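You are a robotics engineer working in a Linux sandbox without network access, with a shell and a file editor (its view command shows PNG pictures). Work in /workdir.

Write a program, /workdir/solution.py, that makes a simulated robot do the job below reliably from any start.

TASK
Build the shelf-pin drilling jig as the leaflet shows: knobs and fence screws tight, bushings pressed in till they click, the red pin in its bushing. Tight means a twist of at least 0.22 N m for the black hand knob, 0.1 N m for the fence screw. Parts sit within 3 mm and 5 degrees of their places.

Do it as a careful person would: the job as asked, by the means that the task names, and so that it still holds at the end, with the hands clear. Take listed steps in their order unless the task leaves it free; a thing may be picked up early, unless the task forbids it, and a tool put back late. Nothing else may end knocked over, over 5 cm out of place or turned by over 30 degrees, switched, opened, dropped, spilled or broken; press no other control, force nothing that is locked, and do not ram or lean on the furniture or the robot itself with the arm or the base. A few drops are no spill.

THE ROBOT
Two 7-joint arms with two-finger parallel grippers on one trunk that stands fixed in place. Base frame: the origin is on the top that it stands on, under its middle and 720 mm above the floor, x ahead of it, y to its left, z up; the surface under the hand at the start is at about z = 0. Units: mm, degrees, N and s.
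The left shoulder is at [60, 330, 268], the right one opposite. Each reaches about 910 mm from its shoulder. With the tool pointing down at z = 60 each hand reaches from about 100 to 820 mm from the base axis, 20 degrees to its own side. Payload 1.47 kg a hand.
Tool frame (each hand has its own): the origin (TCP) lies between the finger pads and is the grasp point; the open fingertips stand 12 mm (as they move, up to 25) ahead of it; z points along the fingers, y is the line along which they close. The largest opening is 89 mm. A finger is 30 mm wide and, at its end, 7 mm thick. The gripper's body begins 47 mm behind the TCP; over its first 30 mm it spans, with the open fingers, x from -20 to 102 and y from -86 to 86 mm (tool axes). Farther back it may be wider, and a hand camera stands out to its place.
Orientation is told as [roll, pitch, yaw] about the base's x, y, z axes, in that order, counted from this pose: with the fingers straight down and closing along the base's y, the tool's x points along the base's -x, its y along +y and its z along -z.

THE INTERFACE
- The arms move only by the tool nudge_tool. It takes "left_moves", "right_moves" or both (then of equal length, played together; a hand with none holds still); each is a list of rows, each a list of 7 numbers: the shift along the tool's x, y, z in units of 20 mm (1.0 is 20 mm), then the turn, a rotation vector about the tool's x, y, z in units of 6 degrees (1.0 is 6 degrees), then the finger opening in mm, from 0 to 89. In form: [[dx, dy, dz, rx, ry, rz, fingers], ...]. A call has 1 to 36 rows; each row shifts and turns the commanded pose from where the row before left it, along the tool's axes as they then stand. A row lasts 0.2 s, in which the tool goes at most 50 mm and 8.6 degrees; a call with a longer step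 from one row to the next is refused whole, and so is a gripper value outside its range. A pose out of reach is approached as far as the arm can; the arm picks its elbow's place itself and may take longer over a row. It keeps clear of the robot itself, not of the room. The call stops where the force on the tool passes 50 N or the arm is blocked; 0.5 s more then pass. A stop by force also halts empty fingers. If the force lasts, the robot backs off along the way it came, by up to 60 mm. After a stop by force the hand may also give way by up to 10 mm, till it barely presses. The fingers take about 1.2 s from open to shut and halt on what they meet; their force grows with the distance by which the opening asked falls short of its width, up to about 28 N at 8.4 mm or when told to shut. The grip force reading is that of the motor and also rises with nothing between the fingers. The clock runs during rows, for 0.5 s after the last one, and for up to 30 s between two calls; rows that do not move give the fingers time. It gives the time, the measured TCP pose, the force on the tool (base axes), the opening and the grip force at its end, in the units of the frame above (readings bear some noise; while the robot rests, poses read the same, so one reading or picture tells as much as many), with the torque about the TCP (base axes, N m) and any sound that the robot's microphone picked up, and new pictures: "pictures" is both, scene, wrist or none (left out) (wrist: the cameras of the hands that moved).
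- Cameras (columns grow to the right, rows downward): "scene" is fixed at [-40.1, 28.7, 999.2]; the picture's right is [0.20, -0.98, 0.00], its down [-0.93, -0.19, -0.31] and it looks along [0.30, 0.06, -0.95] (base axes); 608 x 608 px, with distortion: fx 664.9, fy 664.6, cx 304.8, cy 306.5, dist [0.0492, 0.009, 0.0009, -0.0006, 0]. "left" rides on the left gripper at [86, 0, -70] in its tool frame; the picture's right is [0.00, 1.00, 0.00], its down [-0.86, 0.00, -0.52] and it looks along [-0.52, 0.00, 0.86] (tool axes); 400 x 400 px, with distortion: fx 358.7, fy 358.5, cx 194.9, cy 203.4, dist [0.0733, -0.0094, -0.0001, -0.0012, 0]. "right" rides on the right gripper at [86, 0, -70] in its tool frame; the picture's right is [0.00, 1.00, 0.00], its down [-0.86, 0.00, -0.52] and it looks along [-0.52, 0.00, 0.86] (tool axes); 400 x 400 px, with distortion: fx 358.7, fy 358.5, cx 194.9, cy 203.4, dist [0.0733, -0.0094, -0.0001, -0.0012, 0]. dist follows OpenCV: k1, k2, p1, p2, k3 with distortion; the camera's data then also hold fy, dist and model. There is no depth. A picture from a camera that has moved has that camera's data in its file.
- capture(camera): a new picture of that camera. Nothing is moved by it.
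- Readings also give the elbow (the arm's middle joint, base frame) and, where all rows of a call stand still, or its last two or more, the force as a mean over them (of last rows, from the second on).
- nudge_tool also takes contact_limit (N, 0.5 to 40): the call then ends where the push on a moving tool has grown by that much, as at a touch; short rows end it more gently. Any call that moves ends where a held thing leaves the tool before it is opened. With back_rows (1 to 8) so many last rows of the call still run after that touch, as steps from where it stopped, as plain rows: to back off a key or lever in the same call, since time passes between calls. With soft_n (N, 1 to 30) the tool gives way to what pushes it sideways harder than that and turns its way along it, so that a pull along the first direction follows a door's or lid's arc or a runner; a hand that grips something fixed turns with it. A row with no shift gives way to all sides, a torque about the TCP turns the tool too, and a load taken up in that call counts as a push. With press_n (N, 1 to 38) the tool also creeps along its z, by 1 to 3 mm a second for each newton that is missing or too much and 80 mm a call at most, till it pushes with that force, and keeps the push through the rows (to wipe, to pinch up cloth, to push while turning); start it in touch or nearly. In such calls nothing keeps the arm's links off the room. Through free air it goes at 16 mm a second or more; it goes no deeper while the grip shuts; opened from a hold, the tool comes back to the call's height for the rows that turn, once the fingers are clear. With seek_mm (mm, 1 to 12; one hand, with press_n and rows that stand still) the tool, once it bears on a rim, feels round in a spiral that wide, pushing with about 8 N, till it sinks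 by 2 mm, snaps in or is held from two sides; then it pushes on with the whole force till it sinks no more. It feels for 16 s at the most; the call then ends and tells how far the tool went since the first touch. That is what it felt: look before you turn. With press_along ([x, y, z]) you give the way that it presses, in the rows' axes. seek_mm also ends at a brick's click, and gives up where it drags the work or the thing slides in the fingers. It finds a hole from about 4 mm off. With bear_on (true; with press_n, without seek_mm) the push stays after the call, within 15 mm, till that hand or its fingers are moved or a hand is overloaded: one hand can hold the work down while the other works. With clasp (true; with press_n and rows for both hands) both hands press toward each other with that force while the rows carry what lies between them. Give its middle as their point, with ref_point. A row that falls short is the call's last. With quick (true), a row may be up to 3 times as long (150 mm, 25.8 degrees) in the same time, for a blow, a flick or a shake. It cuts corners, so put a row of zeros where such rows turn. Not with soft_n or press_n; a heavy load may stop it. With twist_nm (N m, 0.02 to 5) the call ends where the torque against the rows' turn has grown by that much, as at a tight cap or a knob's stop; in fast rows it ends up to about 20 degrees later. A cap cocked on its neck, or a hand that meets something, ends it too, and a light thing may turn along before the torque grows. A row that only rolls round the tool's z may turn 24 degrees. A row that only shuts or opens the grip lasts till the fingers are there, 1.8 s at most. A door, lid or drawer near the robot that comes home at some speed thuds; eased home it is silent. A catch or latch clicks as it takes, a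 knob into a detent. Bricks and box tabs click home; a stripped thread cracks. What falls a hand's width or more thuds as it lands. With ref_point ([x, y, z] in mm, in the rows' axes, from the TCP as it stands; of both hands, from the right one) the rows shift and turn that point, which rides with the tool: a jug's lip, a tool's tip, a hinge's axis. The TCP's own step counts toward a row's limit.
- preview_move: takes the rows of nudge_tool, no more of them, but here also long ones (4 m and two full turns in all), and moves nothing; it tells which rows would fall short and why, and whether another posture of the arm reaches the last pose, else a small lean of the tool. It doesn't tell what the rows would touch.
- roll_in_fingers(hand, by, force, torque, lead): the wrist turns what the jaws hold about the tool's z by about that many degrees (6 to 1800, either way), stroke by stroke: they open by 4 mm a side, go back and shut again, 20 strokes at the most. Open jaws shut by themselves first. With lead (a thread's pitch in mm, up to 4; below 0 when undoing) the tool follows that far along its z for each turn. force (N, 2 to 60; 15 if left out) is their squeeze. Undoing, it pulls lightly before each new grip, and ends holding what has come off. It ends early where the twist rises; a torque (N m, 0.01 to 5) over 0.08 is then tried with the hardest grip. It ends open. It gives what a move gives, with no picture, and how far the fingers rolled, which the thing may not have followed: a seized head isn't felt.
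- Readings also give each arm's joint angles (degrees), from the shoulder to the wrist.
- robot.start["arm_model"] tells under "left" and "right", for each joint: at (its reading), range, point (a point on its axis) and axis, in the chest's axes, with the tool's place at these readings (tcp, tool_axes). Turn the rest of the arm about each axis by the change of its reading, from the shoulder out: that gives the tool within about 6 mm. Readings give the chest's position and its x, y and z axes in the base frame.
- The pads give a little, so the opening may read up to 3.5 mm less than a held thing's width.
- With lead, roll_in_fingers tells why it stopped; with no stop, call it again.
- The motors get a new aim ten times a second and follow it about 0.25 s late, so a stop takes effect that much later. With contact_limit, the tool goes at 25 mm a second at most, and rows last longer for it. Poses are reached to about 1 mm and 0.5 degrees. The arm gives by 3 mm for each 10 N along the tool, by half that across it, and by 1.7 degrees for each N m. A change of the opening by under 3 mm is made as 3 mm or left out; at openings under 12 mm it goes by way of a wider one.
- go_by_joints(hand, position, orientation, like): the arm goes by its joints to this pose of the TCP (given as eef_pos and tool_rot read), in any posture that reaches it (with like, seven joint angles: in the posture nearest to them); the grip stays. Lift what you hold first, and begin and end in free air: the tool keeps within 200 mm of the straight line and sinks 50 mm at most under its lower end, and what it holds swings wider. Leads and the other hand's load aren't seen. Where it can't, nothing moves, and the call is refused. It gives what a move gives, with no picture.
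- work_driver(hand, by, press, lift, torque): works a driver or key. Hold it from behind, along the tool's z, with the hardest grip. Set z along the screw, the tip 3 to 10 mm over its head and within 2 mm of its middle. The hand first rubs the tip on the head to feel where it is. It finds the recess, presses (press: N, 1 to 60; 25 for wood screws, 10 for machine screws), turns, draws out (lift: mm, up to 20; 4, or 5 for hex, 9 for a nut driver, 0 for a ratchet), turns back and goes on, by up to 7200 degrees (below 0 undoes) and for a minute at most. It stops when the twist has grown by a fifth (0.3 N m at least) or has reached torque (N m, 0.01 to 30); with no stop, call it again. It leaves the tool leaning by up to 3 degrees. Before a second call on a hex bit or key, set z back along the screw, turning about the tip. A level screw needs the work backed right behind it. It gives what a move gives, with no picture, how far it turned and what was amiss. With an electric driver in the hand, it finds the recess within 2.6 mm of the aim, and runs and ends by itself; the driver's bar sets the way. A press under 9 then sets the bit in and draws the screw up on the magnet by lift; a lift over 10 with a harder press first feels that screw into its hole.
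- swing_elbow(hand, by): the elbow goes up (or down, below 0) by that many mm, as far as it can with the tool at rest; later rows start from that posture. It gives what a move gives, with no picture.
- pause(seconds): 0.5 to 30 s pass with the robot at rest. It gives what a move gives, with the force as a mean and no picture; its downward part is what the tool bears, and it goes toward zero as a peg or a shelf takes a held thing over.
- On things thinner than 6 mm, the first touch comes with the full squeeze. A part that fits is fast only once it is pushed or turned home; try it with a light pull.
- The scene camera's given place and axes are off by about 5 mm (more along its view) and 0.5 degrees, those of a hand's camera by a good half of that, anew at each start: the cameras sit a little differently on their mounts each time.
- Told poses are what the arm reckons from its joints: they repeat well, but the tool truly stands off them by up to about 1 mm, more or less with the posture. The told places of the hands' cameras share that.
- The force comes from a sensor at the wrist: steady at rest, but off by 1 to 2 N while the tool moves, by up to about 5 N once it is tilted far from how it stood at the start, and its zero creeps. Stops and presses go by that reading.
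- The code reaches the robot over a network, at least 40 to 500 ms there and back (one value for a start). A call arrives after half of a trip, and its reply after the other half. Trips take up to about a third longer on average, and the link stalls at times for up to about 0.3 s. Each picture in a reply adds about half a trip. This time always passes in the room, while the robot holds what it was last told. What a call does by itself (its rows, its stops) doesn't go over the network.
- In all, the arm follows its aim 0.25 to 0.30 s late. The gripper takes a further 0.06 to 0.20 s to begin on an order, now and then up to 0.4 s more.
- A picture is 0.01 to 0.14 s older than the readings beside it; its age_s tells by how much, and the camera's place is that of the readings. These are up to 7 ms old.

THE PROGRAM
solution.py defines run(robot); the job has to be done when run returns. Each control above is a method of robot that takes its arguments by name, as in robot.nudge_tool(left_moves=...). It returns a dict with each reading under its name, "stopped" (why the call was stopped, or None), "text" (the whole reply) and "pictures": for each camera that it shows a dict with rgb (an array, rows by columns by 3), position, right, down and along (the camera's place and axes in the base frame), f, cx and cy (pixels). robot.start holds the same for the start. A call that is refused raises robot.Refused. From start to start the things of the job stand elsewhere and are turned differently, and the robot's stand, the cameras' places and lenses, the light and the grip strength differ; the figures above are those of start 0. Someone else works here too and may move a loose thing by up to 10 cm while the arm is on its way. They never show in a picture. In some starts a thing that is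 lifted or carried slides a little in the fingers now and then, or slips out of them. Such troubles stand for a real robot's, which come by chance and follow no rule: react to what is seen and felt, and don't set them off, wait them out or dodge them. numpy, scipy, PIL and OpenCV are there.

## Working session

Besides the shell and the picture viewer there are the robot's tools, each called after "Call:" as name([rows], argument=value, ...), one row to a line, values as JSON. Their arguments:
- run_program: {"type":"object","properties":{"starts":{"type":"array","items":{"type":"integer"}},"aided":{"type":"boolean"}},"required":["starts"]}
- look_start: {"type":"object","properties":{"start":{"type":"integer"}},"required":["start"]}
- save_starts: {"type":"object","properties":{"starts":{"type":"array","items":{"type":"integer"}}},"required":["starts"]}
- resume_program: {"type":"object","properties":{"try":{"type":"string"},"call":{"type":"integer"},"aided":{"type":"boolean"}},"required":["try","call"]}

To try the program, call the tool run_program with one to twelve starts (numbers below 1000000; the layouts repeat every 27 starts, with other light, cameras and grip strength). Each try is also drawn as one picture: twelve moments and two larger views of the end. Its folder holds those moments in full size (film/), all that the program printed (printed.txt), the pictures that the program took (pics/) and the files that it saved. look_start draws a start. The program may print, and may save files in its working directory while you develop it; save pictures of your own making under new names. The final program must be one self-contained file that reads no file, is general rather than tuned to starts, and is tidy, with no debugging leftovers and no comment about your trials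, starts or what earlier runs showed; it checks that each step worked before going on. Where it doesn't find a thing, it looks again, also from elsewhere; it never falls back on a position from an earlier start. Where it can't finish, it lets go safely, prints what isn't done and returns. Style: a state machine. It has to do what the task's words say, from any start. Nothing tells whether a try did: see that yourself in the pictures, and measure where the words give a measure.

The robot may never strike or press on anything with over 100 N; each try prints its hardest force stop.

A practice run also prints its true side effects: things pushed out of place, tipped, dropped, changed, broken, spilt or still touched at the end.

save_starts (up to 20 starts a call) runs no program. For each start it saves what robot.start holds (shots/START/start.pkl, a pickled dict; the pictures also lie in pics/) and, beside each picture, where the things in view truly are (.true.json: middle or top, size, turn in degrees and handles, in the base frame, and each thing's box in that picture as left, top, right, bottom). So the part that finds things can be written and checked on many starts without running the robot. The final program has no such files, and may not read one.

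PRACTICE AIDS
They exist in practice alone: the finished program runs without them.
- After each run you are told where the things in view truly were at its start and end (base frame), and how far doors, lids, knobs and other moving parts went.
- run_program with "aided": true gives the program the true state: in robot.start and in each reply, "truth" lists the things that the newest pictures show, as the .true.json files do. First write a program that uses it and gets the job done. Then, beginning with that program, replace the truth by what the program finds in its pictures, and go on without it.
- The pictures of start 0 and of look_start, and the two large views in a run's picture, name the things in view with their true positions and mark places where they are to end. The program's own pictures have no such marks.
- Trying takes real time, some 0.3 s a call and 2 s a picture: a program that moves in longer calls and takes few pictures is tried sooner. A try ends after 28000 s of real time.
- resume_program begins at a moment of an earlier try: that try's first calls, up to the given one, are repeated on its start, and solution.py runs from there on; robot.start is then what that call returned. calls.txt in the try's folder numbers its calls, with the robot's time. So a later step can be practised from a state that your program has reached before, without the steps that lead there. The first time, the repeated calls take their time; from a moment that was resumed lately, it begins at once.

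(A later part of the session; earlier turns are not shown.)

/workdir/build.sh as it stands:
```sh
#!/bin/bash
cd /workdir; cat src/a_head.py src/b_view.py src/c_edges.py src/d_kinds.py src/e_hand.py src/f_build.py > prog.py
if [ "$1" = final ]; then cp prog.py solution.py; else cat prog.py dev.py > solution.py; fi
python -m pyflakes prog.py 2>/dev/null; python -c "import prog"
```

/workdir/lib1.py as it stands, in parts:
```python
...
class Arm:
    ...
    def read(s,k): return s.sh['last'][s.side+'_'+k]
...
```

```bash
cd /workdir; sed -n 381,720p src/f_build.py
```

```text
        if not thing.is_round:
            return place, heading + ALONG
        yaws = heading + HALF_TURNS if thing.kind is LEANING_WASHER or thing.tilt else range(-450, 91, 10)
        return place, self.roomiest_yaw(hand, [place], yaws, hand.opening, [thing])[0]

    def revise(self, thing, found):
        """Replaces what was known of a thing by what a close look has found."""
        self.things.remove(thing)
        if not found:
            self.doubted.append(thing)
            raise Trouble(f"the {thing.kind.name} is not where it was")
        self.things.insert(0, found[0])
        return found[0]

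    def examine(self, hand, kind):
        """Brings the hand over a thing of this kind and measures it from there."""
        thing = self.next_thing(kind)
        if kind in (BAR, FENCE):
            return self.examine_board(hand, thing)
        if thing.is_round and (thing.tilt or self.troubles and kind is not WASHER):
            thing = self.examine_fallen(hand, thing)
        if thing.tilt:
            return thing
        _, yaw = self.grip_pose(hand, thing)
        for _ in range(3):
            top = thing.pose[3]
            views = [self.look_from(hand, thing.pose, height, yaw) for height in (max(LOW, top + 110), top + 75)]
            if kind is WASHER:
                tray = self.tray.measured(views, 3)
                self.tray.pose = tray.pose if tray.share > 0.6 else self.tray.pose
            found = find(kind, views, thing.pose[:2], 15, self.pegs, 0.42, [thing], [top] * (top not in kind.tops))
            before, thing = thing, self.revise(thing, found)
            earlier, (_, yaw) = yaw, self.grip_pose(hand, thing)
            if apart(thing.pose, before.pose) < 10 and abs(yaw - earlier) < 25:
                break
        return thing

    def examine_board(self, hand, thing):
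        """Measures the guide bar or the fence, and tells whether it lies free, on its side, or on or by something."""
        kind, (place, yaw) = thing.kind, self.grip_pose(hand, thing)
        views = [self.look_from(hand, place, height, yaw) for height in (LOW, thing.pose[3] + 75)]
        seen = thing.measured(views, 6)
        rise = max(seen.pose[3] - kind.size[2], *(self.floor_at(spot(seen.pose, 0, end * kind.size[1])) for end in (1, -1)))
        if rise > 0 or self.room_by(hand, thing, seen) < 1:
            found = [fallen(kind, *seen.middle, seen.pose[2], AWRY)] if seen.share > 0.3 else []
        elif kind is FENCE and self.troubles and not seen.shows_holes(views):
            found = [fallen(kind, *seen.middle, seen.pose[2], 90)] if seen.share > 0.55 else []
        else:
            found = [seen] if seen.share > 0.55 and seen.shows_holes(views) else []
        return self.revise(thing, found)

    def room_by(self, hand, board, moved):
        """How much room the fingers would have for a board if it lay where the moved one does."""
        place, yaw = self.grip_pose(hand, moved)
        return self.roomiest_yaw(hand, [place], [yaw], 2 * board.kind.size[0] + 6, [board])[1]

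    def fetch(self, hand, kind):
        """Finds a thing of this kind and takes it."""
        self.use(hand, 2 * kind.size[0] + (26 if kind is DRIVER else 11))
        if hand.is_swung or abs(hand.joints[2]) > 80:
            self.park(hand)
        if kind is WASHER:
            return self.fetch_washer(hand)
        if kind.body and apart(self.next_thing(kind).pose, SHOULDERS[hand.side]) < FOLDED:
            return self.reach_in(hand, self.next_thing(kind))
        thing = self.examine(hand, kind)
        if thing.tilt:
            return self.take_fallen(hand, thing)
        return self.take(hand, thing, *self.grip_pose(hand, thing))

    def get(self, seat):
        """Gives a hand that holds this seat's part upright."""
        if not seat.kind.body and seat.kind is not self.wanted:
            self.use(self.left, WIDE)
            self.jig_views = [self.look_from(self.left, spot(self.bench, *OVERLOOK), HIGH)]
        self.wanted = seat.kind
        for _ in range(8):
            hand = self.hand_for(seat.kind)
            if not hand.load:
                if not seat.kind.body:
                    self.use(hand, 60)
                    with suppress(Trouble):
                        self.sight_jig(hand, seat)
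                self.fetch(hand, seat.kind)
            elif hand.load.tilt > 70:
                self.hand_over(hand)
            elif hand.load.tilt or hand.load.failures > 1:
                self.set_down(hand)
            else:
                return hand
        raise Trouble(f"the {seat.kind.name} does not come upright")

    def take(self, hand, thing, place, yaw):
        """Grips a thing from above and lifts it clear."""
        kind = thing.kind
        if self.roomiest_yaw(hand, [place], [yaw], hand.opening, [thing, *self.trays])[1] < 2:
            hand.opening = 2 * kind.size[0] + 6
        self.pinch(hand, thing, place, yaw)
        if abs(hand.width - 2 * kind.size[0]) > 2.5:
            self.doubted.append(thing)
            raise Trouble(f"the fingers missed the {kind.name}")
        if kind in (BAR, FENCE) and not thing.shows_holes([hand.look()]):
            raise Trouble(f"the fingers are not at the middle of the {kind.name}")
        self.lift(hand, thing, AWRY * (kind is LEANING_WASHER or thing.tilt > 0))

    @staticmethod
    def pinch(hand, thing, place, yaw, wary=False):
        """Feels the fingers down round a thing, if wary from above all its neighbours, and shuts them."""
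        slack, top = 9 if thing.tilt else 2.5, max(thing.blocks[0].origin[2], PIN_TOP * wary)
        hand.settle((*place[:2], top + 10 + fingertips(hand.opening)), yaw)
        if hand.slide(place[2], 2, 3) and hand.slide(place[2], 1, 3) and hand.tcp[2] > place[2] + slack:
            raise Trouble(f"the fingers do not get round the {thing.kind.name}")
        hand.grip(0)

    def lift(self, hand, thing, tilt):
        """Lifts the gripped thing, giving way sideways where it sticks."""
        kind, height = thing.kind, hand.aim[2]
        self.things.remove(thing)
        offset = hand.tool.T @ (thing.middle + (0, 0, kind.size[2] / 2) - hand.tcp) * (1, 0, 1)
        hand.load = Load(kind, float(hand.width), offset, thing.pose[2] - hand.yaw, hand.tcp, hand.yaw, tilt)
        for _ in range(6):
            if not hand.slide(height + (90 if kind is DRIVER else 25), 4, 12):
                return
            push = hand.reading("contact_force") * (1, 1, 0)
            hand.glide(hand.aim + push / max(np.linalg.norm(push), 1), 1)
        self.let_go(hand)
        raise Trouble(f"the {kind.name} does not come free")

    @staticmethod
    def let_go(hand, height=LOW):
        load, hand.load = hand.load, None
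        hand.grip(min(WIDE, load.width + (26 if load.kind is DRIVER else 9)))
        hand.stand_up()
        hand.slide(hand.aim[2] + 20, 8)
        hand.slide(max(height, hand.aim[2]), 30)

    def put_back(self, hand):
        """Puts the load down where it came from."""
        load = hand.load
        self.travel(hand, load.origin + (0, 0, 90), load.yaw)
        hand.slide(load.origin[2] - 5, 2, 4)
        self.let_go(hand)

    # ------------------------------------------------------------ things that have fallen over

    def examine_fallen(self, hand, thing):
        """Measures a round part that may have fallen, from all sides on which the hand has room."""
        kind, place, (low, high) = thing.kind, thing.middle + (0, 0, 115), hand.yaw_range(thing.middle)
        yaws = [yaw for yaw in np.linspace(high - 5, low + 55, 4)
                if self.roomiest_yaw(hand, [place], [yaw], hand.opening, [thing])[1] > 8]
        views = [self.look_from(hand, place, place[2], yaw) for yaw in yaws] or [self.look_from(hand, place, HIGH)]
        tops, masks = {*kind.tops, self.floor_at(place) + kind.size[2]}, self.obstacles([thing], 1.5)
        found = find(kind, views, place[:2], 15, self.pegs, 0.4, tops=tops)
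        if not found:
            found = [fit_fallen(kind, views, seen.middle, self.floor_at(seen.middle), 0.5, masks)
                     for seen in find_fallen(kind, views, place[:2], 30, self.floor_at, masks)[:1]]
        return self.revise(thing, found)

    def take_fallen(self, hand, thing):
        """Grips a fallen part so that it can be turned upright; where there is no room for that, grips it anyhow."""
        body, heading = thing.kind.body, thing.pose[2]
        if not body:
            return self.take_board(hand, thing)
        if thing.tilt > 135:
            point, width, yaws = thing.point(body.free + 6), 2 * body.cylinders[-1][0], range(-450, 91, 10)
        elif thing.tilt > 70:
            point, width, yaws = thing.point(body.free + 15), 2 * body.cylinders[-1][0], [hand.allowed_yaw(thing.middle, heading)]
        else:
            point, width, yaws = thing.point(6), 2 * thing.kind.size[0], [hand.allowed_yaw(thing.middle, heading + 180)]
        grips = [self.rate_grip(hand, thing, point, yaws, width + spare) for spare in (11, 6)]
        is_neat = max(grips)[0] > 1
        if not is_neat:
            for angle in (*range(0, 360, 30), *(self.jig[2] - heading + np.arange(0, 360, 90))):
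                yaw = hand.allowed_yaw(thing.middle, heading + angle)
                grips += [self.rate_grip(hand, thing, thing.middle + aside * turn(yaw)[:, 0], [yaw],
                                         self.girth(thing, yaw) + 6, 0.5 * (angle % 90 > 0)) for aside in range(-12, 13, 3)]
        self.seize(hand, thing, max(grips), width if is_neat else np.inf)

    def take_board(self, hand, thing):
        """Grips a fallen board where there is room, off its middle if it is to go from hand to hand."""
        width, yaws = 2 * thing.kind.size[0], [thing.pose[2] + ALONG]
        grips = [self.rate_grip(hand, thing, thing.middle + along * thing.axes[:, 1] + (0, 0, 4), yaws, width + spare)
                 for along in (60, 0, 30, -30, -60, 80, -80) for spare in (11, 6)]
        is_neat = thing.tilt > AWRY and max(grips[:2])[0] > 1
        if max(grips)[0] < 0.5:
            self.drag(hand, thing)
            raise Trouble(f"the fingers had no room for the {thing.kind.name}")
        self.seize(hand, thing, max(grips[:2] if is_neat else grips), width if is_neat else np.inf)

    def seize(self, hand, thing, grip, width):
        """Takes a fallen part with this grip; its tilt counts as known if the fingers stop at this width."""
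        merit, hand.opening, yaw, place = grip
        self.pinch(hand, thing, np.array(place), yaw, wary=merit < 2.5)
        if hand.width < 3.5:
            self.doubted.append(thing)
            raise Trouble(f"the fingers missed the {thing.kind.name}")
        self.lift(hand, thing, thing.tilt if abs(hand.width - width) < 3 else AWRY)

    def drag(self, hand, thing):
        """Draws a board to its roomier side, with the shut fingers pressing on its top."""
        pose = (*thing.middle[:2], thing.pose[2], thing.middle[2] + thing.kind.size[2] / 2)
        ends = [Thing(thing.kind, (*spot(pose, aside, 0), *pose[2:])) for aside in (18, -18)]
        end, height = max(ends, key=partial(self.room_by, hand, thing)), pose[3] + fingertips(0)
        hand.grip(0)
        self.travel(hand, (*pose[:2], PIN_TOP + 35), pose[2] + ALONG)
        if hand.slide(height - 8, 2, 3) and hand.tcp[2] < height + 12:
            hand.glide(np.array([*end.pose[:2], hand.aim[2]]), 2, 22, press_n=10)
        hand.slide(LOW, 20)

    def reach_in(self, hand, thing):
        """Grips a part that lies close to the arm's own column, with the tool leaning away from that."""
        column = (*SHOULDERS[hand.side], bearing(SHOULDERS[hand.side], thing.middle))
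        axes = turn(column[2] - 180) @ DOWN @ turn(-24, "y")
        place = np.array([*spot(column, max(apart(thing.middle, column) + 8, 93), 0), self.floor_at(thing.middle) + 29.5])
        hand.opening = 60
        self.travel(hand, (*spot(column, 205, 0), 190), column[2] - 180)
        hand.swing(place - 70 * axes[:, 2], axes)
        with suppress(OutOfReach):
            hand.glide(place, 3, 4)
        hand.grip(0)
        if hand.width < 3.5:
            self.doubted.append(thing)
            raise Trouble(f"the fingers missed the {thing.kind.name}")
        hand.glide(hand.aim + turn(column[2]) @ (25, 0, 8), 3)
        self.lift(hand, thing, AWRY)
        hand.stand_up()

    @staticmethod
    def girth(thing, yaw):
        """How wide the fingers must open for a fallen round part at this yaw."""
        return 2 * abs((np.vstack(thing.solids()) - thing.middle) @ turn(yaw)[:, 1]).max()

    def rate_grip(self, hand, thing, point, yaws, opening, handicap=0):
        """The merit, the opening, the best yaw and the place of a grip that reaches a little below this point."""
        floor, tips = self.floor_at(thing.middle), fingertips(opening)
        place = np.array([*point[:2], max(point[2] - 6, floor + 3.5) + tips])
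        yaw, room = self.roomiest_yaw(hand, [place], yaws, opening, [thing])
        merit = min(room, 3.4) - apart(point, thing.middle) / 200 - handicap
        return merit, opening, yaw, (*place[:2], max(point[2] - 6, floor - 0.5) + tips)

    def present(self, hand, middle, yaw, axes):
        """Brings the middle of the load to a place, with the tool swung from this yaw to these axes."""
        place = middle - axes @ (hand.load.offset + (0, 0, hand.load.kind.size[2] / 2))
        self.use(hand)
        self.travel(hand, place + (0, 0, 30), yaw)
        hand.swing(hand.aim, axes)
        hand.swing(place, axes)

    def set_down(self, hand):
        """Puts a part down beside the base, swung towards upright if its tilt is known, to be taken anew."""
        load, sign = hand.load, 1 if hand is self.left else -1
        if load.kind.size == WASHER.size:
            return self.lay_flat(hand, spot(self.corner(self.right), 18, 0))
        behind, before = (np.clip(self.jig[0] - 105, 110, 140), 95 * sign, 45), (*spot(self.jig, 100, 0), 75)
        place = np.array(behind if load.kind.body else before)
        lean = min(load.tilt, 40) * (load.tilt > AWRY)
        yaw = 90 * sign - 180 if lean else hand.allowed_yaw(place, ALONG - load.skew * bool(load.kind.body))
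        self.present(hand, place, yaw, turn(yaw) @ DOWN @ turn(lean, "y"))
        hand.slide(hand.aim[2] - place[2] - 2, 1.5, 2.5)
        self.let_go(hand)
        if not load.kind.body:
            return self.survey()
        self.things.insert(0, fallen(load.kind, *place[:2], load.kind.size[2] / 2, 0, AWRY))

    def hand_over(self, giver):
        """One hand holds a fallen part out sideways, and the other takes it by its top."""
        taker, sign, yaw = (self.right, -1, 0) if giver is self.left else (self.left, 1, -360)
        load, kind, lean = giver.load, giver.load.kind, min(giver.load.tilt, 90)
        width, height = 2 * kind.size[0], kind.size[2]
        ahead = fingertips(width) - (min(kind.bite, kind.body.free - 2) if kind.body else kind.bite)
        held = -180 - 90 * sign if kind.body else -180
        self.present(giver, HANDOVER, held, turn(sign * lean, "x") @ turn(held) @ DOWN)
        axes = turn(sign * (lean - load.tilt), "x") @ DOWN
        top = giver.tcp + giver.tool @ (load.offset + (0, 0, height / 2)) - axes[:, 2] * height / 2
        taker.opening = width + 11
        self.travel(taker, top - (ahead + 60) * axes[:, 2], yaw)
        taker.swing(taker.aim, axes)
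        taker.swing(top - (ahead + 18) * axes[:, 2], axes)
        taker.glide(top - ahead * axes[:, 2], 1.5, 4)
        taker.grip(0)
        if abs(taker.width - width) > 2.5:
            taker.grip(width + 11)
            taker.swing(taker.aim - 60 * axes[:, 2], axes)
            giver.load = load._replace(tilt=AWRY)
            raise Trouble(f"the {kind.name} does not go from hand to hand")
        offset = np.array([0, 0, (top - taker.tcp) @ axes[:, 2]])
        origin = load.origin + turn(load.yaw) @ DOWN @ load.offset
        taker.load = Load(kind, width, offset, load.skew, np.array([*origin[:2], height + offset[2]]),
                          taker.allowed_yaw(origin, load.yaw + 180), 0 if kind.body else AWRY)
        self.let_go(giver)
        self.park(giver)
        taker.stand_up()

    # ------------------------------------------------------------ washers that are off their pegs

    def fetch_washer(self, hand):
        """A flat washer is too thin to pinch: it is pushed out over a corner of the tray and taken there."""
        for _ in range(12):
            hand.opening = 34
            washer = self.examine(hand, WASHER)
            if washer.pose[3] == PEG_TOP or washer.kind is LEANING_WASHER or washer.tilt:
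                return self.take(hand, washer, *self.grip_pose(hand, washer))
            corner = self.corner(hand)
            inward, aside = turn(corner[2])[:2, :2].T @ (washer.pose[:2] - corner[:2])
            if inward < 8 and abs(aside) < 4:
                return self.take(hand, washer, *self.corner_grip(hand, corner)[:2])
            self.push(hand, washer, spot(corner, 6, 0))
        raise Trouble("the washer does not get to the tray's corner")

    def corner(self, hand):
        """The roomier of the tray's corners by the pegs, with the heading that points into the tray."""
        pose, (width, length, _) = self.tray.pose, PARTS_TRAY.size
        corners = [(*spot(pose, -width, -sign * length), pose[2] + 45 * sign) for sign in (1, -1)]
        return max(corners, key=lambda corner: self.corner_grip(hand, corner)[2])

    def corner_grip(self, hand, corner):
        place = np.array([*spot(corner, -4.2, 0), PARTS_TRAY.size[2] - 3.3 + fingertips(24)])
        washers = [thing for thing in self.things if thing.kind.size == WASHER.size]
        return place, *self.roomiest_yaw(hand, [place], corner[2] + HALF_TURNS, 34, [self.tray, *washers])

    def lay_flat(self, hand, place):
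        """Puts down on the tray a washer that is held aslant."""
        top = PARTS_TRAY.size[2] + WASHER.size[2]
        self.travel(hand, (*place, top + 40), ALONG)
        hand.slide(top + 2 - hand.load.offset[2], 1, 1.5)
        self.let_go(hand, 0)
        self.things.insert(0, Thing(WASHER, (*place, 0, top)))

    def push(self, hand, washer, goal):
        """Pushes a flat washer one straight stretch towards the goal, with the side of the shut fingers."""
        others = [(*thing.pose[:2], thing.kind.size[0]) for thing in self.things if thing.is_round and thing is not washer]
        posts = np.array([(*peg, PEG_RADIUS) for peg in self.pegs] + others)
        height = PARTS_TRAY.size[2] + fingertips(0)
        if washer.pose[3] != PARTS_TRAY.size[2] + WASHER.size[2]:
            raise Trouble("the washer lies where it cannot be picked up")
        for end, side in plan_pushes(washer.pose[:2], goal, self.tray.pose, posts):
            heading = bearing(washer.pose, end)
            first, last = (np.array([*spot((*place[:2], heading), -behind, side), height])
                           for place, behind in ((washer.pose, 23), (end, 18)))
            yaw, room = self.roomiest_yaw(hand, [first, last], heading + ALONG + HALF_TURNS, 0, [washer, self.tray])
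```

```bash
cd /workdir; sed -n 721,1030p src/f_build.py
```

```text
            if room > 0.5:
                break
        else:
            raise Trouble("there is no room to push the washer")
        hand.opening = 0
        self.travel(hand, first + (0, 0, 50), yaw)
        hand.settle(first + (0, 0, 15), yaw)
        hand.slide(height - 3, 1, 2)
        if hand.tcp[2] > height + 0.7:
            raise Trouble("the fingers do not get behind the washer")
        if hand.tcp[2] > height - 1.8:
            hand.glide(hand.aim + (*(last - hand.tcp)[:2], 0), 3, 22, press_n=3)
        else:
            hand.settle(first, yaw)
            hand.glide(hand.aim + 12 * turn(heading)[:, 0], 2, 8)
        washer.pose[:2] = spot((*hand.tcp[:2], heading), 19, -side)
        hand.glide(np.array([*spot((*hand.aim[:2], heading), -2, 0), height + 6]), 3)
        hand.slide(height + 50, 20)

    # ------------------------------------------------------------ putting things in place

    @staticmethod
    def sight_load(hand, view, expected):
        """Notes how the load has shifted; one view cannot tell along from down, so down is taken till its height is felt."""
        load, is_felt = hand.load, hand.load.failures > 0
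        pose, share = fit_held(view, load.kind.outlines, expected.pose, (1, is_felt, not expected.is_round, not is_felt))
        if share > 0.65:
            x, y, z = view.tool.T @ (pose - expected.pose)[[0, 1, 3]]
            hand.load = load._replace(offset=load.offset + (x * (abs(x) > 1.8), y, z * (z > 1.8)),
                                      skew=load.skew + pose[2] - expected.pose[2])

    def carry_to(self, hand, seat):
        """Brings the held part over its seat; gives the pose at which it is to go down."""
        view = self.sight_jig(hand, seat)
        expected = self.load_in(hand, view)
        self.sight_load(hand, view, expected)
        pose = self.pose_of(seat)
        if seat.mark:
            outlines, height = seat.mark
            mark, share = fit([view], outlines, (*pose[:3], height), 2, expected.blocks)
            if share > 0.5 and apart(mark, pose) < 1.5:
                pose[:2] = mark[:2]
        return pose

    @staticmethod
    def insert(hand, pose, rim):
        """Feels the held thing past the rim, trying round about, and lowers it till it rests."""
        load = hand.load
        yaw = hand.yaw if Thing(load.kind, pose).is_round else pose[2] - load.skew
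        offset = turn(yaw) @ DOWN @ load.offset
        is_plug = load.kind in (BUSHING, PIN, FENCE, SCREW)
        height = rim + 10
        for peck in PECKS[:2] if is_plug else PECKS:
            hand.settle(np.array([*(pose[:2] + peck), height]) - offset, yaw)
            rests = hand.slide(max(rim - 6, pose[3] - 4) - offset[2], 0.8, 2.5)
            if rests and is_plug and hand.tcp[2] + offset[2] > pose[3] + 1:
                hand.seek()
            if not rests or pose[3] + 1.8 < hand.tcp[2] + offset[2] < rim - 2.2:
                rests = hand.slide(pose[3] - 5 - offset[2], 3, 5)
            top = hand.tcp[2] + offset[2]
            if not rests:
                raise Trouble(f"the seat of the {load.kind.name} is not felt")
            if top < max(rim - 5, pose[3] + 1.8):
                return top
            height = max(top, rim) + 3
            hand.slide(height - offset[2], 3)
        hand.load = load._replace(offset=load.offset + (0, 0, np.clip(top - rim, -4, 8)), failures=load.failures + 1)
        raise Trouble(f"the {load.kind.name} does not go in")

    def set_on(self, seat):
        """Sets a part on its seat, unless that is done and only the check is due; gives the hand that is there."""
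        if seat is self.unchecked:
            return self.left
        hand = self.get(seat)
        pose = self.carry_to(hand, seat)
        self.insert(hand, pose + (0, 0, 0, 7.5 * (seat.kind is KNOB)), seat.rim)
        if seat.kind is KNOB:
            hand.slide(hand.aim[2] - 2.3, 1)
            hand.roll(min(240, hand.yaw - hand.yaw_range(pose)[0] - 5), 15, twist_nm=0.2)
        self.unchecked = seat
        self.let_go(hand, 0 if seat.kind in (BUSHING, SCREW) else LOW)
        return hand

    def confirm(self, seat, is_there):
        self.unchecked = None
        if not is_there:
            raise Trouble(f"the {seat.kind.name} is not on its seat")
        self.seated.append(seat)

    def fit_part(self, seat):
        """Sets a part on its seat and sees that it is there. A knob is only started on its thread."""
        self.confirm(seat, self.is_seen_on(self.set_on(seat), seat, 6.5 * (seat.kind is KNOB)))

    def set_screw(self, seat):
        """Drops a screw into its hole and feels that it stands there."""
        self.confirm(seat, abs(self.press(self.set_on(seat), seat, 0)[0] - seat.top) < 2.5)

    def press(self, hand, seat, force):
        """Touches a part with the shut fingers, and presses on it; gives its height and whether it clicked."""
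        self.use(hand)
        hand.opening = 0
        place = self.pose_of(seat)
        self.travel(hand, (*place[:2], seat.top + 14 + fingertips(0)), place[2] + ALONG)
        hand.grip(0)
        if hand.slide(seat.top - 5 + fingertips(0), 1, 3) and force:
            hand.slide(hand.aim[2] - 24, 1, force)
        felt = hand.tcp[2] - fingertips(0), hand.heard_click
        hand.slide(LOW, 30)
        return felt

    def fit_bushing(self, seat):
        """Drops a bushing into its hole and presses it home till it clicks."""
        height, clicked = self.press(self.set_on(seat), seat, 36)
        if height > seat.top + 0.6 and not clicked:
            raise Trouble("the bushing did not click")
        self.confirm(seat, height > seat.top - 3)

    def tighten_knob(self, seat):
        """Runs a knob down and tightens it, while the other hand holds the jig by the guide bar."""
        hand, helper = (self.left, self.right) if seat.y > 0 else (self.right, self.left)
        self.use(helper, 54)
        hold = BAR_SEAT._replace(y=-np.sign(seat.y) * 80)
        self.sight_jig(helper, hold)
        x, y, heading, _ = self.pose_of(hold)
        yaw = heading + (ALONG if helper is self.left else ALONG - 180)
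        self.travel(helper, (x, y, BAR_TOP + 35), yaw)
        helper.settle(np.array([x, y, BAR_TOP + 32]), yaw)
        if helper.slide(BAR_TOP - 14 + fingertips(36), 3, 5):
            raise Trouble("the fingers do not get round the guide bar")
        helper.grip(0)
        hand.opening = 45
        place = self.pose_of(seat)
        first = hand.yaw_range(place)[1] - 15
        view = self.look_from(hand, place, LOW, first)
        knob = Thing(KNOB, place + (0, 0, 0, 7))
        jig, share = self.fit_jig(view, self.jig, 4, knob.blocks)
        if share > 0.5:
            place = spot(jig, seat.x, seat.y)
        hand.settle(np.array([*place[:2], KNOB_TOP + 40]), first)
        if hand.slide(KNOB_TOP + 15, 3, 5):
            raise Trouble("the fingers do not get round the knob")
        twist = self.screw_down(hand)
        hand.slide(LOW, 20)
        helper.grip(54)
        helper.slide(LOW, 20)
        self.park(helper)
        if twist < 0.27:
            raise Trouble("the knob is not tight")
        if abs(self.press(hand, seat, 0)[0] - KNOB_TOP) > 1.5:
            raise Trouble("the knob is not down")

    @staticmethod
    def screw_down(hand):
        """Turns the knob stroke by stroke till it is tight; gives the greatest twist."""
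        first, height, snug, greatest = hand.yaw, hand.aim[2], False, 0
        for _ in range(18):
            slack = hand.twist
            hand.grip(0)
            if abs(hand.width - 2 * KNOB.size[0]) > 2.5:
                raise Trouble("the fingers missed the knob")
            if snug:
                while greatest < KNOB_TWIST and first - hand.yaw < 2 * LOBE:
                    hand.roll(5, 5)
                    greatest = max(greatest, hand.twist - slack)
            else:
                hand.slide(height - 1, 1)
                hand.roll(5 * LOBE, twist_nm=0.1)
            snug = snug or bool(hand.reply["stopped"])
            hand.grip(45)
            if greatest > 0.27:
                break
            hand.slide(height, 2)
            hand.roll(-LOBE * np.floor((first + 10 - hand.yaw) / LOBE))
            first = hand.yaw
        return greatest

    # ------------------------------------------------------------ the driver

    def take_driver(self):
        if not self.right.load:
            self.fetch(self.right, DRIVER)
            self.stand = self.stand or self.right.load

    def sight_bit(self, view):
        """Takes the held driver to be where its bit is, which is in line with both ends of its panel."""
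        hand, length = self.right, DRIVER.size[2]
        pose = np.array([*view.tcp[:2], *self.load_in(hand, view).pose[2:]])
        slid, share = fit_held(view, DRIVER.outlines[:1], pose, (1, 0, 1, 1))
        if share > 0.6 and slid[3] < pose[3] - 2:
            pose[3] = slid[3]
        (upper, one), (lower, other) = (fit([view], [end], pose, 4, free=(1, 1, 1, 0)) for end in DRIVER.outlines)
        if min(one, other) > 0.6:
            tip = lower + (lower - upper) * (length - PANEL_FOOT) / (PANEL_FOOT - PANEL_TOP)
            offset = view.tool.T @ ((*tip[:2], pose[3] - length) - view.tcp) - (0, 0, length)
            hand.load = hand.load._replace(offset=offset)

    def drive_screw(self, seat):
        """Sets the bit on a screw and runs the driver till its clutch clicks."""
        hand = self.right
        self.take_driver()
        for peck in PECKS[:7]:
            self.sight_bit(self.sight_jig(hand, seat, HIGH - 20))
            pose = self.pose_of(seat)
            yaw = pose[2] + ALONG
            tip = turn(yaw) @ DOWN @ (hand.load.offset + (0, 0, DRIVER.size[2]))
            hand.settle(np.array([*(pose[:2] + 2 * peck), LOOSE_SCREW_TOP + 12]) - tip, yaw)
            hand.slide(FENCE_TOP - 3 - tip[2], 1, 3)
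            touch = hand.tcp[2]
            hand.slide(hand.aim[2] + 7, 3)
            hand.note(self.robot.work_driver(hand=hand.side, by=3600, press=12, lift=4, torque=0.3), astray=True)
            done = hand.heard_click and hand.tcp[2] < max(SCREW_TOP - 1 - tip[2], touch - 4.5)
            hand.slide(hand.aim[2] + 20, 4)
            if done:
                return
        raise Trouble("the screw is not tight")

    def stow_driver(self):
        """Puts the driver's bit back into the hole in the middle of its stand."""
        hand, taken = self.right, self.stand
        self.take_driver()
        view = self.look_from(hand, taken.origin, HIGH - 20, taken.yaw)
        self.sight_bit(view)
        found = find_round(hole_score, [view], taken.origin[:2], 20, STAND_TOP)
        if not found:
            raise Trouble("the driver's stand is not where it was")
        pose = np.array([*found[0][0][:2], taken.yaw + taken.skew, DRIVER_TOP])
        if self.insert(hand, pose, STAND_TOP + DRIVER.size[2]) > DRIVER_TOP + 25:
            raise Trouble("the driver does not go into its stand")
        self.let_go(hand, HIGH)
        self.things.append(Thing(DRIVER, pose))

    # ------------------------------------------------------------ the state machine

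    def clear_hands(self):
        for hand in (self.right, self.left):
            self.park(hand)

    def free_hands(self):
        """Lifts the hands off the work, the higher one first; one that has a load keeps it."""
        for hand in sorted((self.left, self.right), key=lambda hand: -hand.aim[2]):
            if not hand.load and hand.aim[2] < LOW - 5:
                hand.grip(min(WIDE, hand.width + 10))
            hand.stand_up()
            if hand.aim[2] < LOW - 5:
                hand.slide(LOW, 10)
            if not (hand.load and hand.load.kind is DRIVER):
                self.park(hand)

    def recover(self):
        """Frees the hands and, unless one of them has a load, looks round anew."""
        self.free_hands()
        if not (self.left.load or self.right.load):
            self.find_jig()
            if self.first_views:
                self.survey()

    def give_up(self):
        """Puts down what is held where it came from, and clears the hands."""
        self.free_hands()
        for hand in (self.left, self.right):
            if hand.load:
                self.put_back(hand)
        self.clear_hands()

    def states(self):
        """The states of the job in the leaflet's order, each with its action."""
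        left, right = self.left, self.right
        states = {"clear the hands": self.clear_hands, "find the jig": self.find_jig,
                  "calibrate the left hand": partial(self.calibrate, left),
                  "calibrate the right hand": partial(self.calibrate, right), "survey the bench": self.survey}
        for name, action, seats in (
                ("fit spacer", self.fit_part, SPACER_SEATS), ("fit guide bar", self.fit_part, [BAR_SEAT]),
                ("fit washer", self.fit_part, WASHER_SEATS), ("start knob", self.fit_part, KNOB_SEATS),
                ("tighten knob", self.tighten_knob, KNOB_SEATS[::-1]),
                ("press in bushing", self.fit_bushing, BUSHING_SEATS), ("fit pin", self.fit_part, [PIN_SEAT]),
                ("fit fence", self.fit_part, [FENCE_SEAT]), ("set screw", self.set_screw, SCREW_SEATS)):
            states.update({f"{name} {number}": partial(action, seat) for number, seat in enumerate(seats, 1)})
        states["take the driver"] = self.take_driver
        states.update({f"drive screw {n}": partial(self.drive_screw, seat) for n, seat in enumerate(SCREW_SEATS, 1)})
        return {**states, "put the driver back": self.stow_driver, "withdraw": self.clear_hands}


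def run(robot):
    """Goes from state to state; a state that fails leads to "recover" and back, or to "give up"."""
    builder = Builder(robot)
    actions = builder.states()
    pending = list(actions)
    actions.update({"recover": builder.recover, "give up": builder.give_up})
    state = pending[0]
    while state != "end":
        try:
            actions[state]()
        except (Trouble, robot.Refused) as trouble:
            print(f"{state}: {trouble}")
            builder.troubles.append(trouble)
            state = "end" if state == "give up" else "recover" if len(builder.troubles) < ATTEMPTS else "give up"
            continue
        if state == pending[0]:
            pending, builder.troubles = pending[1:], []
        state = "end" if state == "give up" or not pending else pending[0]
    print(f'Not done: "{pending[0]}" and all that follows it.' if pending else "The jig is built.")
```

```bash
cd /workdir; ./build.sh final; python - <<'E'
import ast,re,collections
s=open('prog.py').read()
t=ast.parse(s)
names=collections.Counter(re.findall(r'[A-Za-z_]\w*',s))
defs=set()
for n in ast.walk(t):
    if isinstance(n,(ast.FunctionDef,ast.ClassDef)): defs.add(n.name)
    if isinstance(n,ast.Name) and isinstance(n.ctx,ast.Store): defs.add(n.id)
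    if isinstance(n,ast.Attribute) and isinstance(n.ctx,ast.Store): defs.add(n.attr)
    if isinstance(n,ast.alias): defs.add(n.asname or n.name)
    if isinstance(n,ast.arg): defs.add(n.arg)
print('used once:',[d for d in defs if names[d]<2])
# unused locals
for f in ast.walk(t):
    if isinstance(f,ast.FunctionDef):
        st={n.id for n in ast.walk(f) if isinstance(n,ast.Name) and isinstance(n.ctx,ast.Store)}|{a.arg for a in f.args.args}
        ld={n.id for n in ast.walk(f) if isinstance(n,ast.Name) and isinstance(n.ctx,ast.Load)}
        u=st-ld-{'_','self'}
        if u: print(f.name,u)
for i,l in enumerate(s.splitlines(),1):
    if len(l)>125: print(i,len(l),l[:70])
print(len(s.splitlines()))
E
grep -n -i -E "trial|start [0-9]|debug|open\(|truth|pickle" solution.py; grep -n -B3 -A1 -- "^# ------" solution.py | head -80
```

```text
used once: ['run', 'THREAD_PITCH']
248 127             spots = eye[:2] + rays[:, :2] * (self.points[0, 0, 2] - ey
303 129     return [((x, y, heading, top), score) for (x, y, _, _), score in c
386 131     points = [(x, 21, -depth) for x in range(-10, 11, 2)] + [(x, 21, -
509 126 DRIVER = Kind("driver", (21, 21, 220), [panel_end(PANEL_TOP, 1), panel
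555 127         return [self.point(depth) + radius * UNIT_CIRCLE @ self.axes.T
627 127     fits += [(value + 0.05, figures) for value, figures in propped if 
643 128         spots += [(value, pose, floor) for pose, value in chart.peaks(
823 126         return self.follow([(place, self.axes) for place in places], *
833 127         path = [(self.aim + part * (place - self.aim), Rotation.from_r
992 127         return max([0] + [thing.pose[3] for thing in (Thing(BASE, self
1442 130             point, width, yaws = thing.point(body.free + 15), 2 * body
1916
71-    return solution, rest
72-
73-
74:# ---------------------------------------------------------------- the space that things take up
75-
--
113-        out = np.maximum(low - local, local - high)
114-        least = min(least, (np.linalg.norm(np.maximum(out, 0), axis=1) + np.minimum(out.max(1), 0)).min())
115-    return least
116:# ---------------------------------------------------------------- pictures
117-
--
201-    return Rotation.from_matrix(axes).as_matrix()
202-
203-
204:# ---------------------------------------------------------------- finding things by their colours
205-
--
354-    return chart.ring("grey", 0, 5) * (1 - chart.ring("grey", 6.5, 9, 0.3))
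355-
356-
357:# ---------------------------------------------------------------- measuring things by their edges
358-
--
463-    return correction, np.sum(abs(rest) < 0.5) / max(len(rows), 1)
464-
465-
466:# ---------------------------------------------------------------- the things of the job
467-
--
645-    return sorted((thing for thing in things if thing.score > 0.4), key=lambda thing: -thing.score)
646-
647-
648:# ---------------------------------------------------------------- the hands
649-
--
895-        self.bias, self.aim = self.bias + excess, self.aim - excess
896-
897-
898:# ---------------------------------------------------------------- the job
899-
```

```bash
cd /workdir; for f in src/*.py; do awk -v f=$f 'length>120 {print f":"NR": "$0}' $f; done
```

```text
src/b_view.py:71:         """This view with its colours blanked out wherever it is neither lighter nor darker than one from the same place."""
src/b_view.py:101:             solids = [corners(block, height) for block in (*view.blocks, *blocks) if corners(block, 0)[:, 2].max() > height]
src/b_view.py:133:             spots = eye[:2] + rays[:, :2] * (self.points[0, 0, 2] - eye[2]) / rays[:, 2:].clip(max=-10) - self.points[0, 0, :2]
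src/b_view.py:155:             if np.all(np.abs(np.subtract((x, y), middle)) <= half) and all(apart((x, y), o) > spacing for o, _ in found):
src/b_view.py:165:         across, along = (abs(ruler) - extent for ruler, extent in zip(chart.grid(np.hypot(*size[:2]) + 20, heading), size))
src/b_view.py:188:     return [((x, y, heading, top), score) for (x, y, _, _), score in chart.peaks([cross * body * face * free], 0.3, 12, half)[:3]
src/c_edges.py:32:     points = [(x, 21, -depth) for x in range(-10, 11, 2)] + [(x, 21, -depth - way * z) for x in (-13, 13) for z in range(3, 16, 3)]
src/d_kinds.py:33: SPACER = disc("spacer", 14, spacer_score, [circle(13.7, BLUE, HIDDEN, (0, 0, -0.8)), circle(-4.6, BLUE, 0, (0, 0, -0.8))],
src/d_kinds.py:46: DRIVER = Kind("driver", (21, 21, 220), [panel_end(PANEL_TOP, 1), panel_end(PANEL_FOOT, -1)], find_driver, (DRIVER_TOP,), 49.5)
src/d_kinds.py:92:         return [self.point(depth) + radius * UNIT_CIRCLE @ self.axes.T for radius, depth, way in ((7.6, 0, 1), (8.5, 22.5, -1))
src/d_kinds.py:146:         inner, outer = ([points.clip((-np.inf, -np.inf, floor)) for points in thing.solids(margin)] for margin in (0, 3))
src/d_kinds.py:153:                         options={"initial_simplex": np.eye(len(moves) + 1, len(moves), -1), "xatol": 0.05, "fatol": 0.003})
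src/d_kinds.py:163:     propped = [refined(figures, (1, 1, 2, 5, -10)) for _, figures in sorted(fits, key=itemgetter(0))[:3] if figures[4] % 180]
src/d_kinds.py:164:     fits += [(value + 0.05, figures) for value, figures in propped if figures[2] > floor + rest_height(kind, figures[4]) - 1.5]
src/d_kinds.py:180:         spots += [(value, pose, floor) for pose, value in chart.peaks([score], filled / 4, 12, half) if floor_at(pose) == floor]
src/e_hand.py:178:         return self.follow([(place, self.axes) for place in places], **({"contact_limit": limit} if limit else {}), **options)
src/e_hand.py:188:         path = [(self.aim + part * (place - self.aim), Rotation.from_rotvec(part * spin, degrees=True).as_matrix() @ self.axes)
src/f_build.py:18: PECKS = [np.zeros(2)] + [spot((0, 0, angle + 30 * ring), 1.2 * ring, 0) for ring in (1, 1.75) for angle in range(0, 360, 60)]
src/f_build.py:97:         return max([0] + [thing.pose[3] for thing in (Thing(BASE, self.jig), *self.trays) if clearance(low, thing.blocks) < 0])
src/f_build.py:112:         blocks += [box((*thing.pose[:2], self.bench[2], STAND_TOP), STAND_SIZE) for thing in things if thing.kind is DRIVER]
src/f_build.py:159:         views += [self.look_from(hand, middle - 50 * turn(yaw)[:2, 0], 250, yaw) for yaw in yaws[::-1] if yaw % 180 == 0]
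src/f_build.py:237:         solids = [box(other.pose, other.kind.size) for other in (Thing(BASE, self.jig), *self.things) if not other.is_round]
src/f_build.py:423:         rise = max(seen.pose[3] - kind.size[2], *(self.floor_at(spot(seen.pose, 0, end * kind.size[1])) for end in (1, -1)))
src/f_build.py:547:             point, width, yaws = thing.point(body.free + 15), 2 * body.cylinders[-1][0], [hand.allowed_yaw(thing.middle, heading)]
src/f_build.py:556:                                          self.girth(thing, yaw) + 6, 0.5 * (angle % 90 > 0)) for aside in range(-12, 13, 3)]
src/f_build.py:594:         place = np.array([*spot(column, max(apart(thing.middle, column) + 8, 93), 0), self.floor_at(thing.middle) + 29.5])
src/f_build.py:711:         others = [(*thing.pose[:2], thing.kind.size[0]) for thing in self.things if thing.is_round and thing is not washer]
src/f_build.py:744:         """Notes how the load has shifted; one view cannot tell along from down, so down is taken till its height is felt."""
src/f_build.py:746:         pose, share = fit_held(view, load.kind.outlines, expected.pose, (1, is_felt, not expected.is_round, not is_felt))
```

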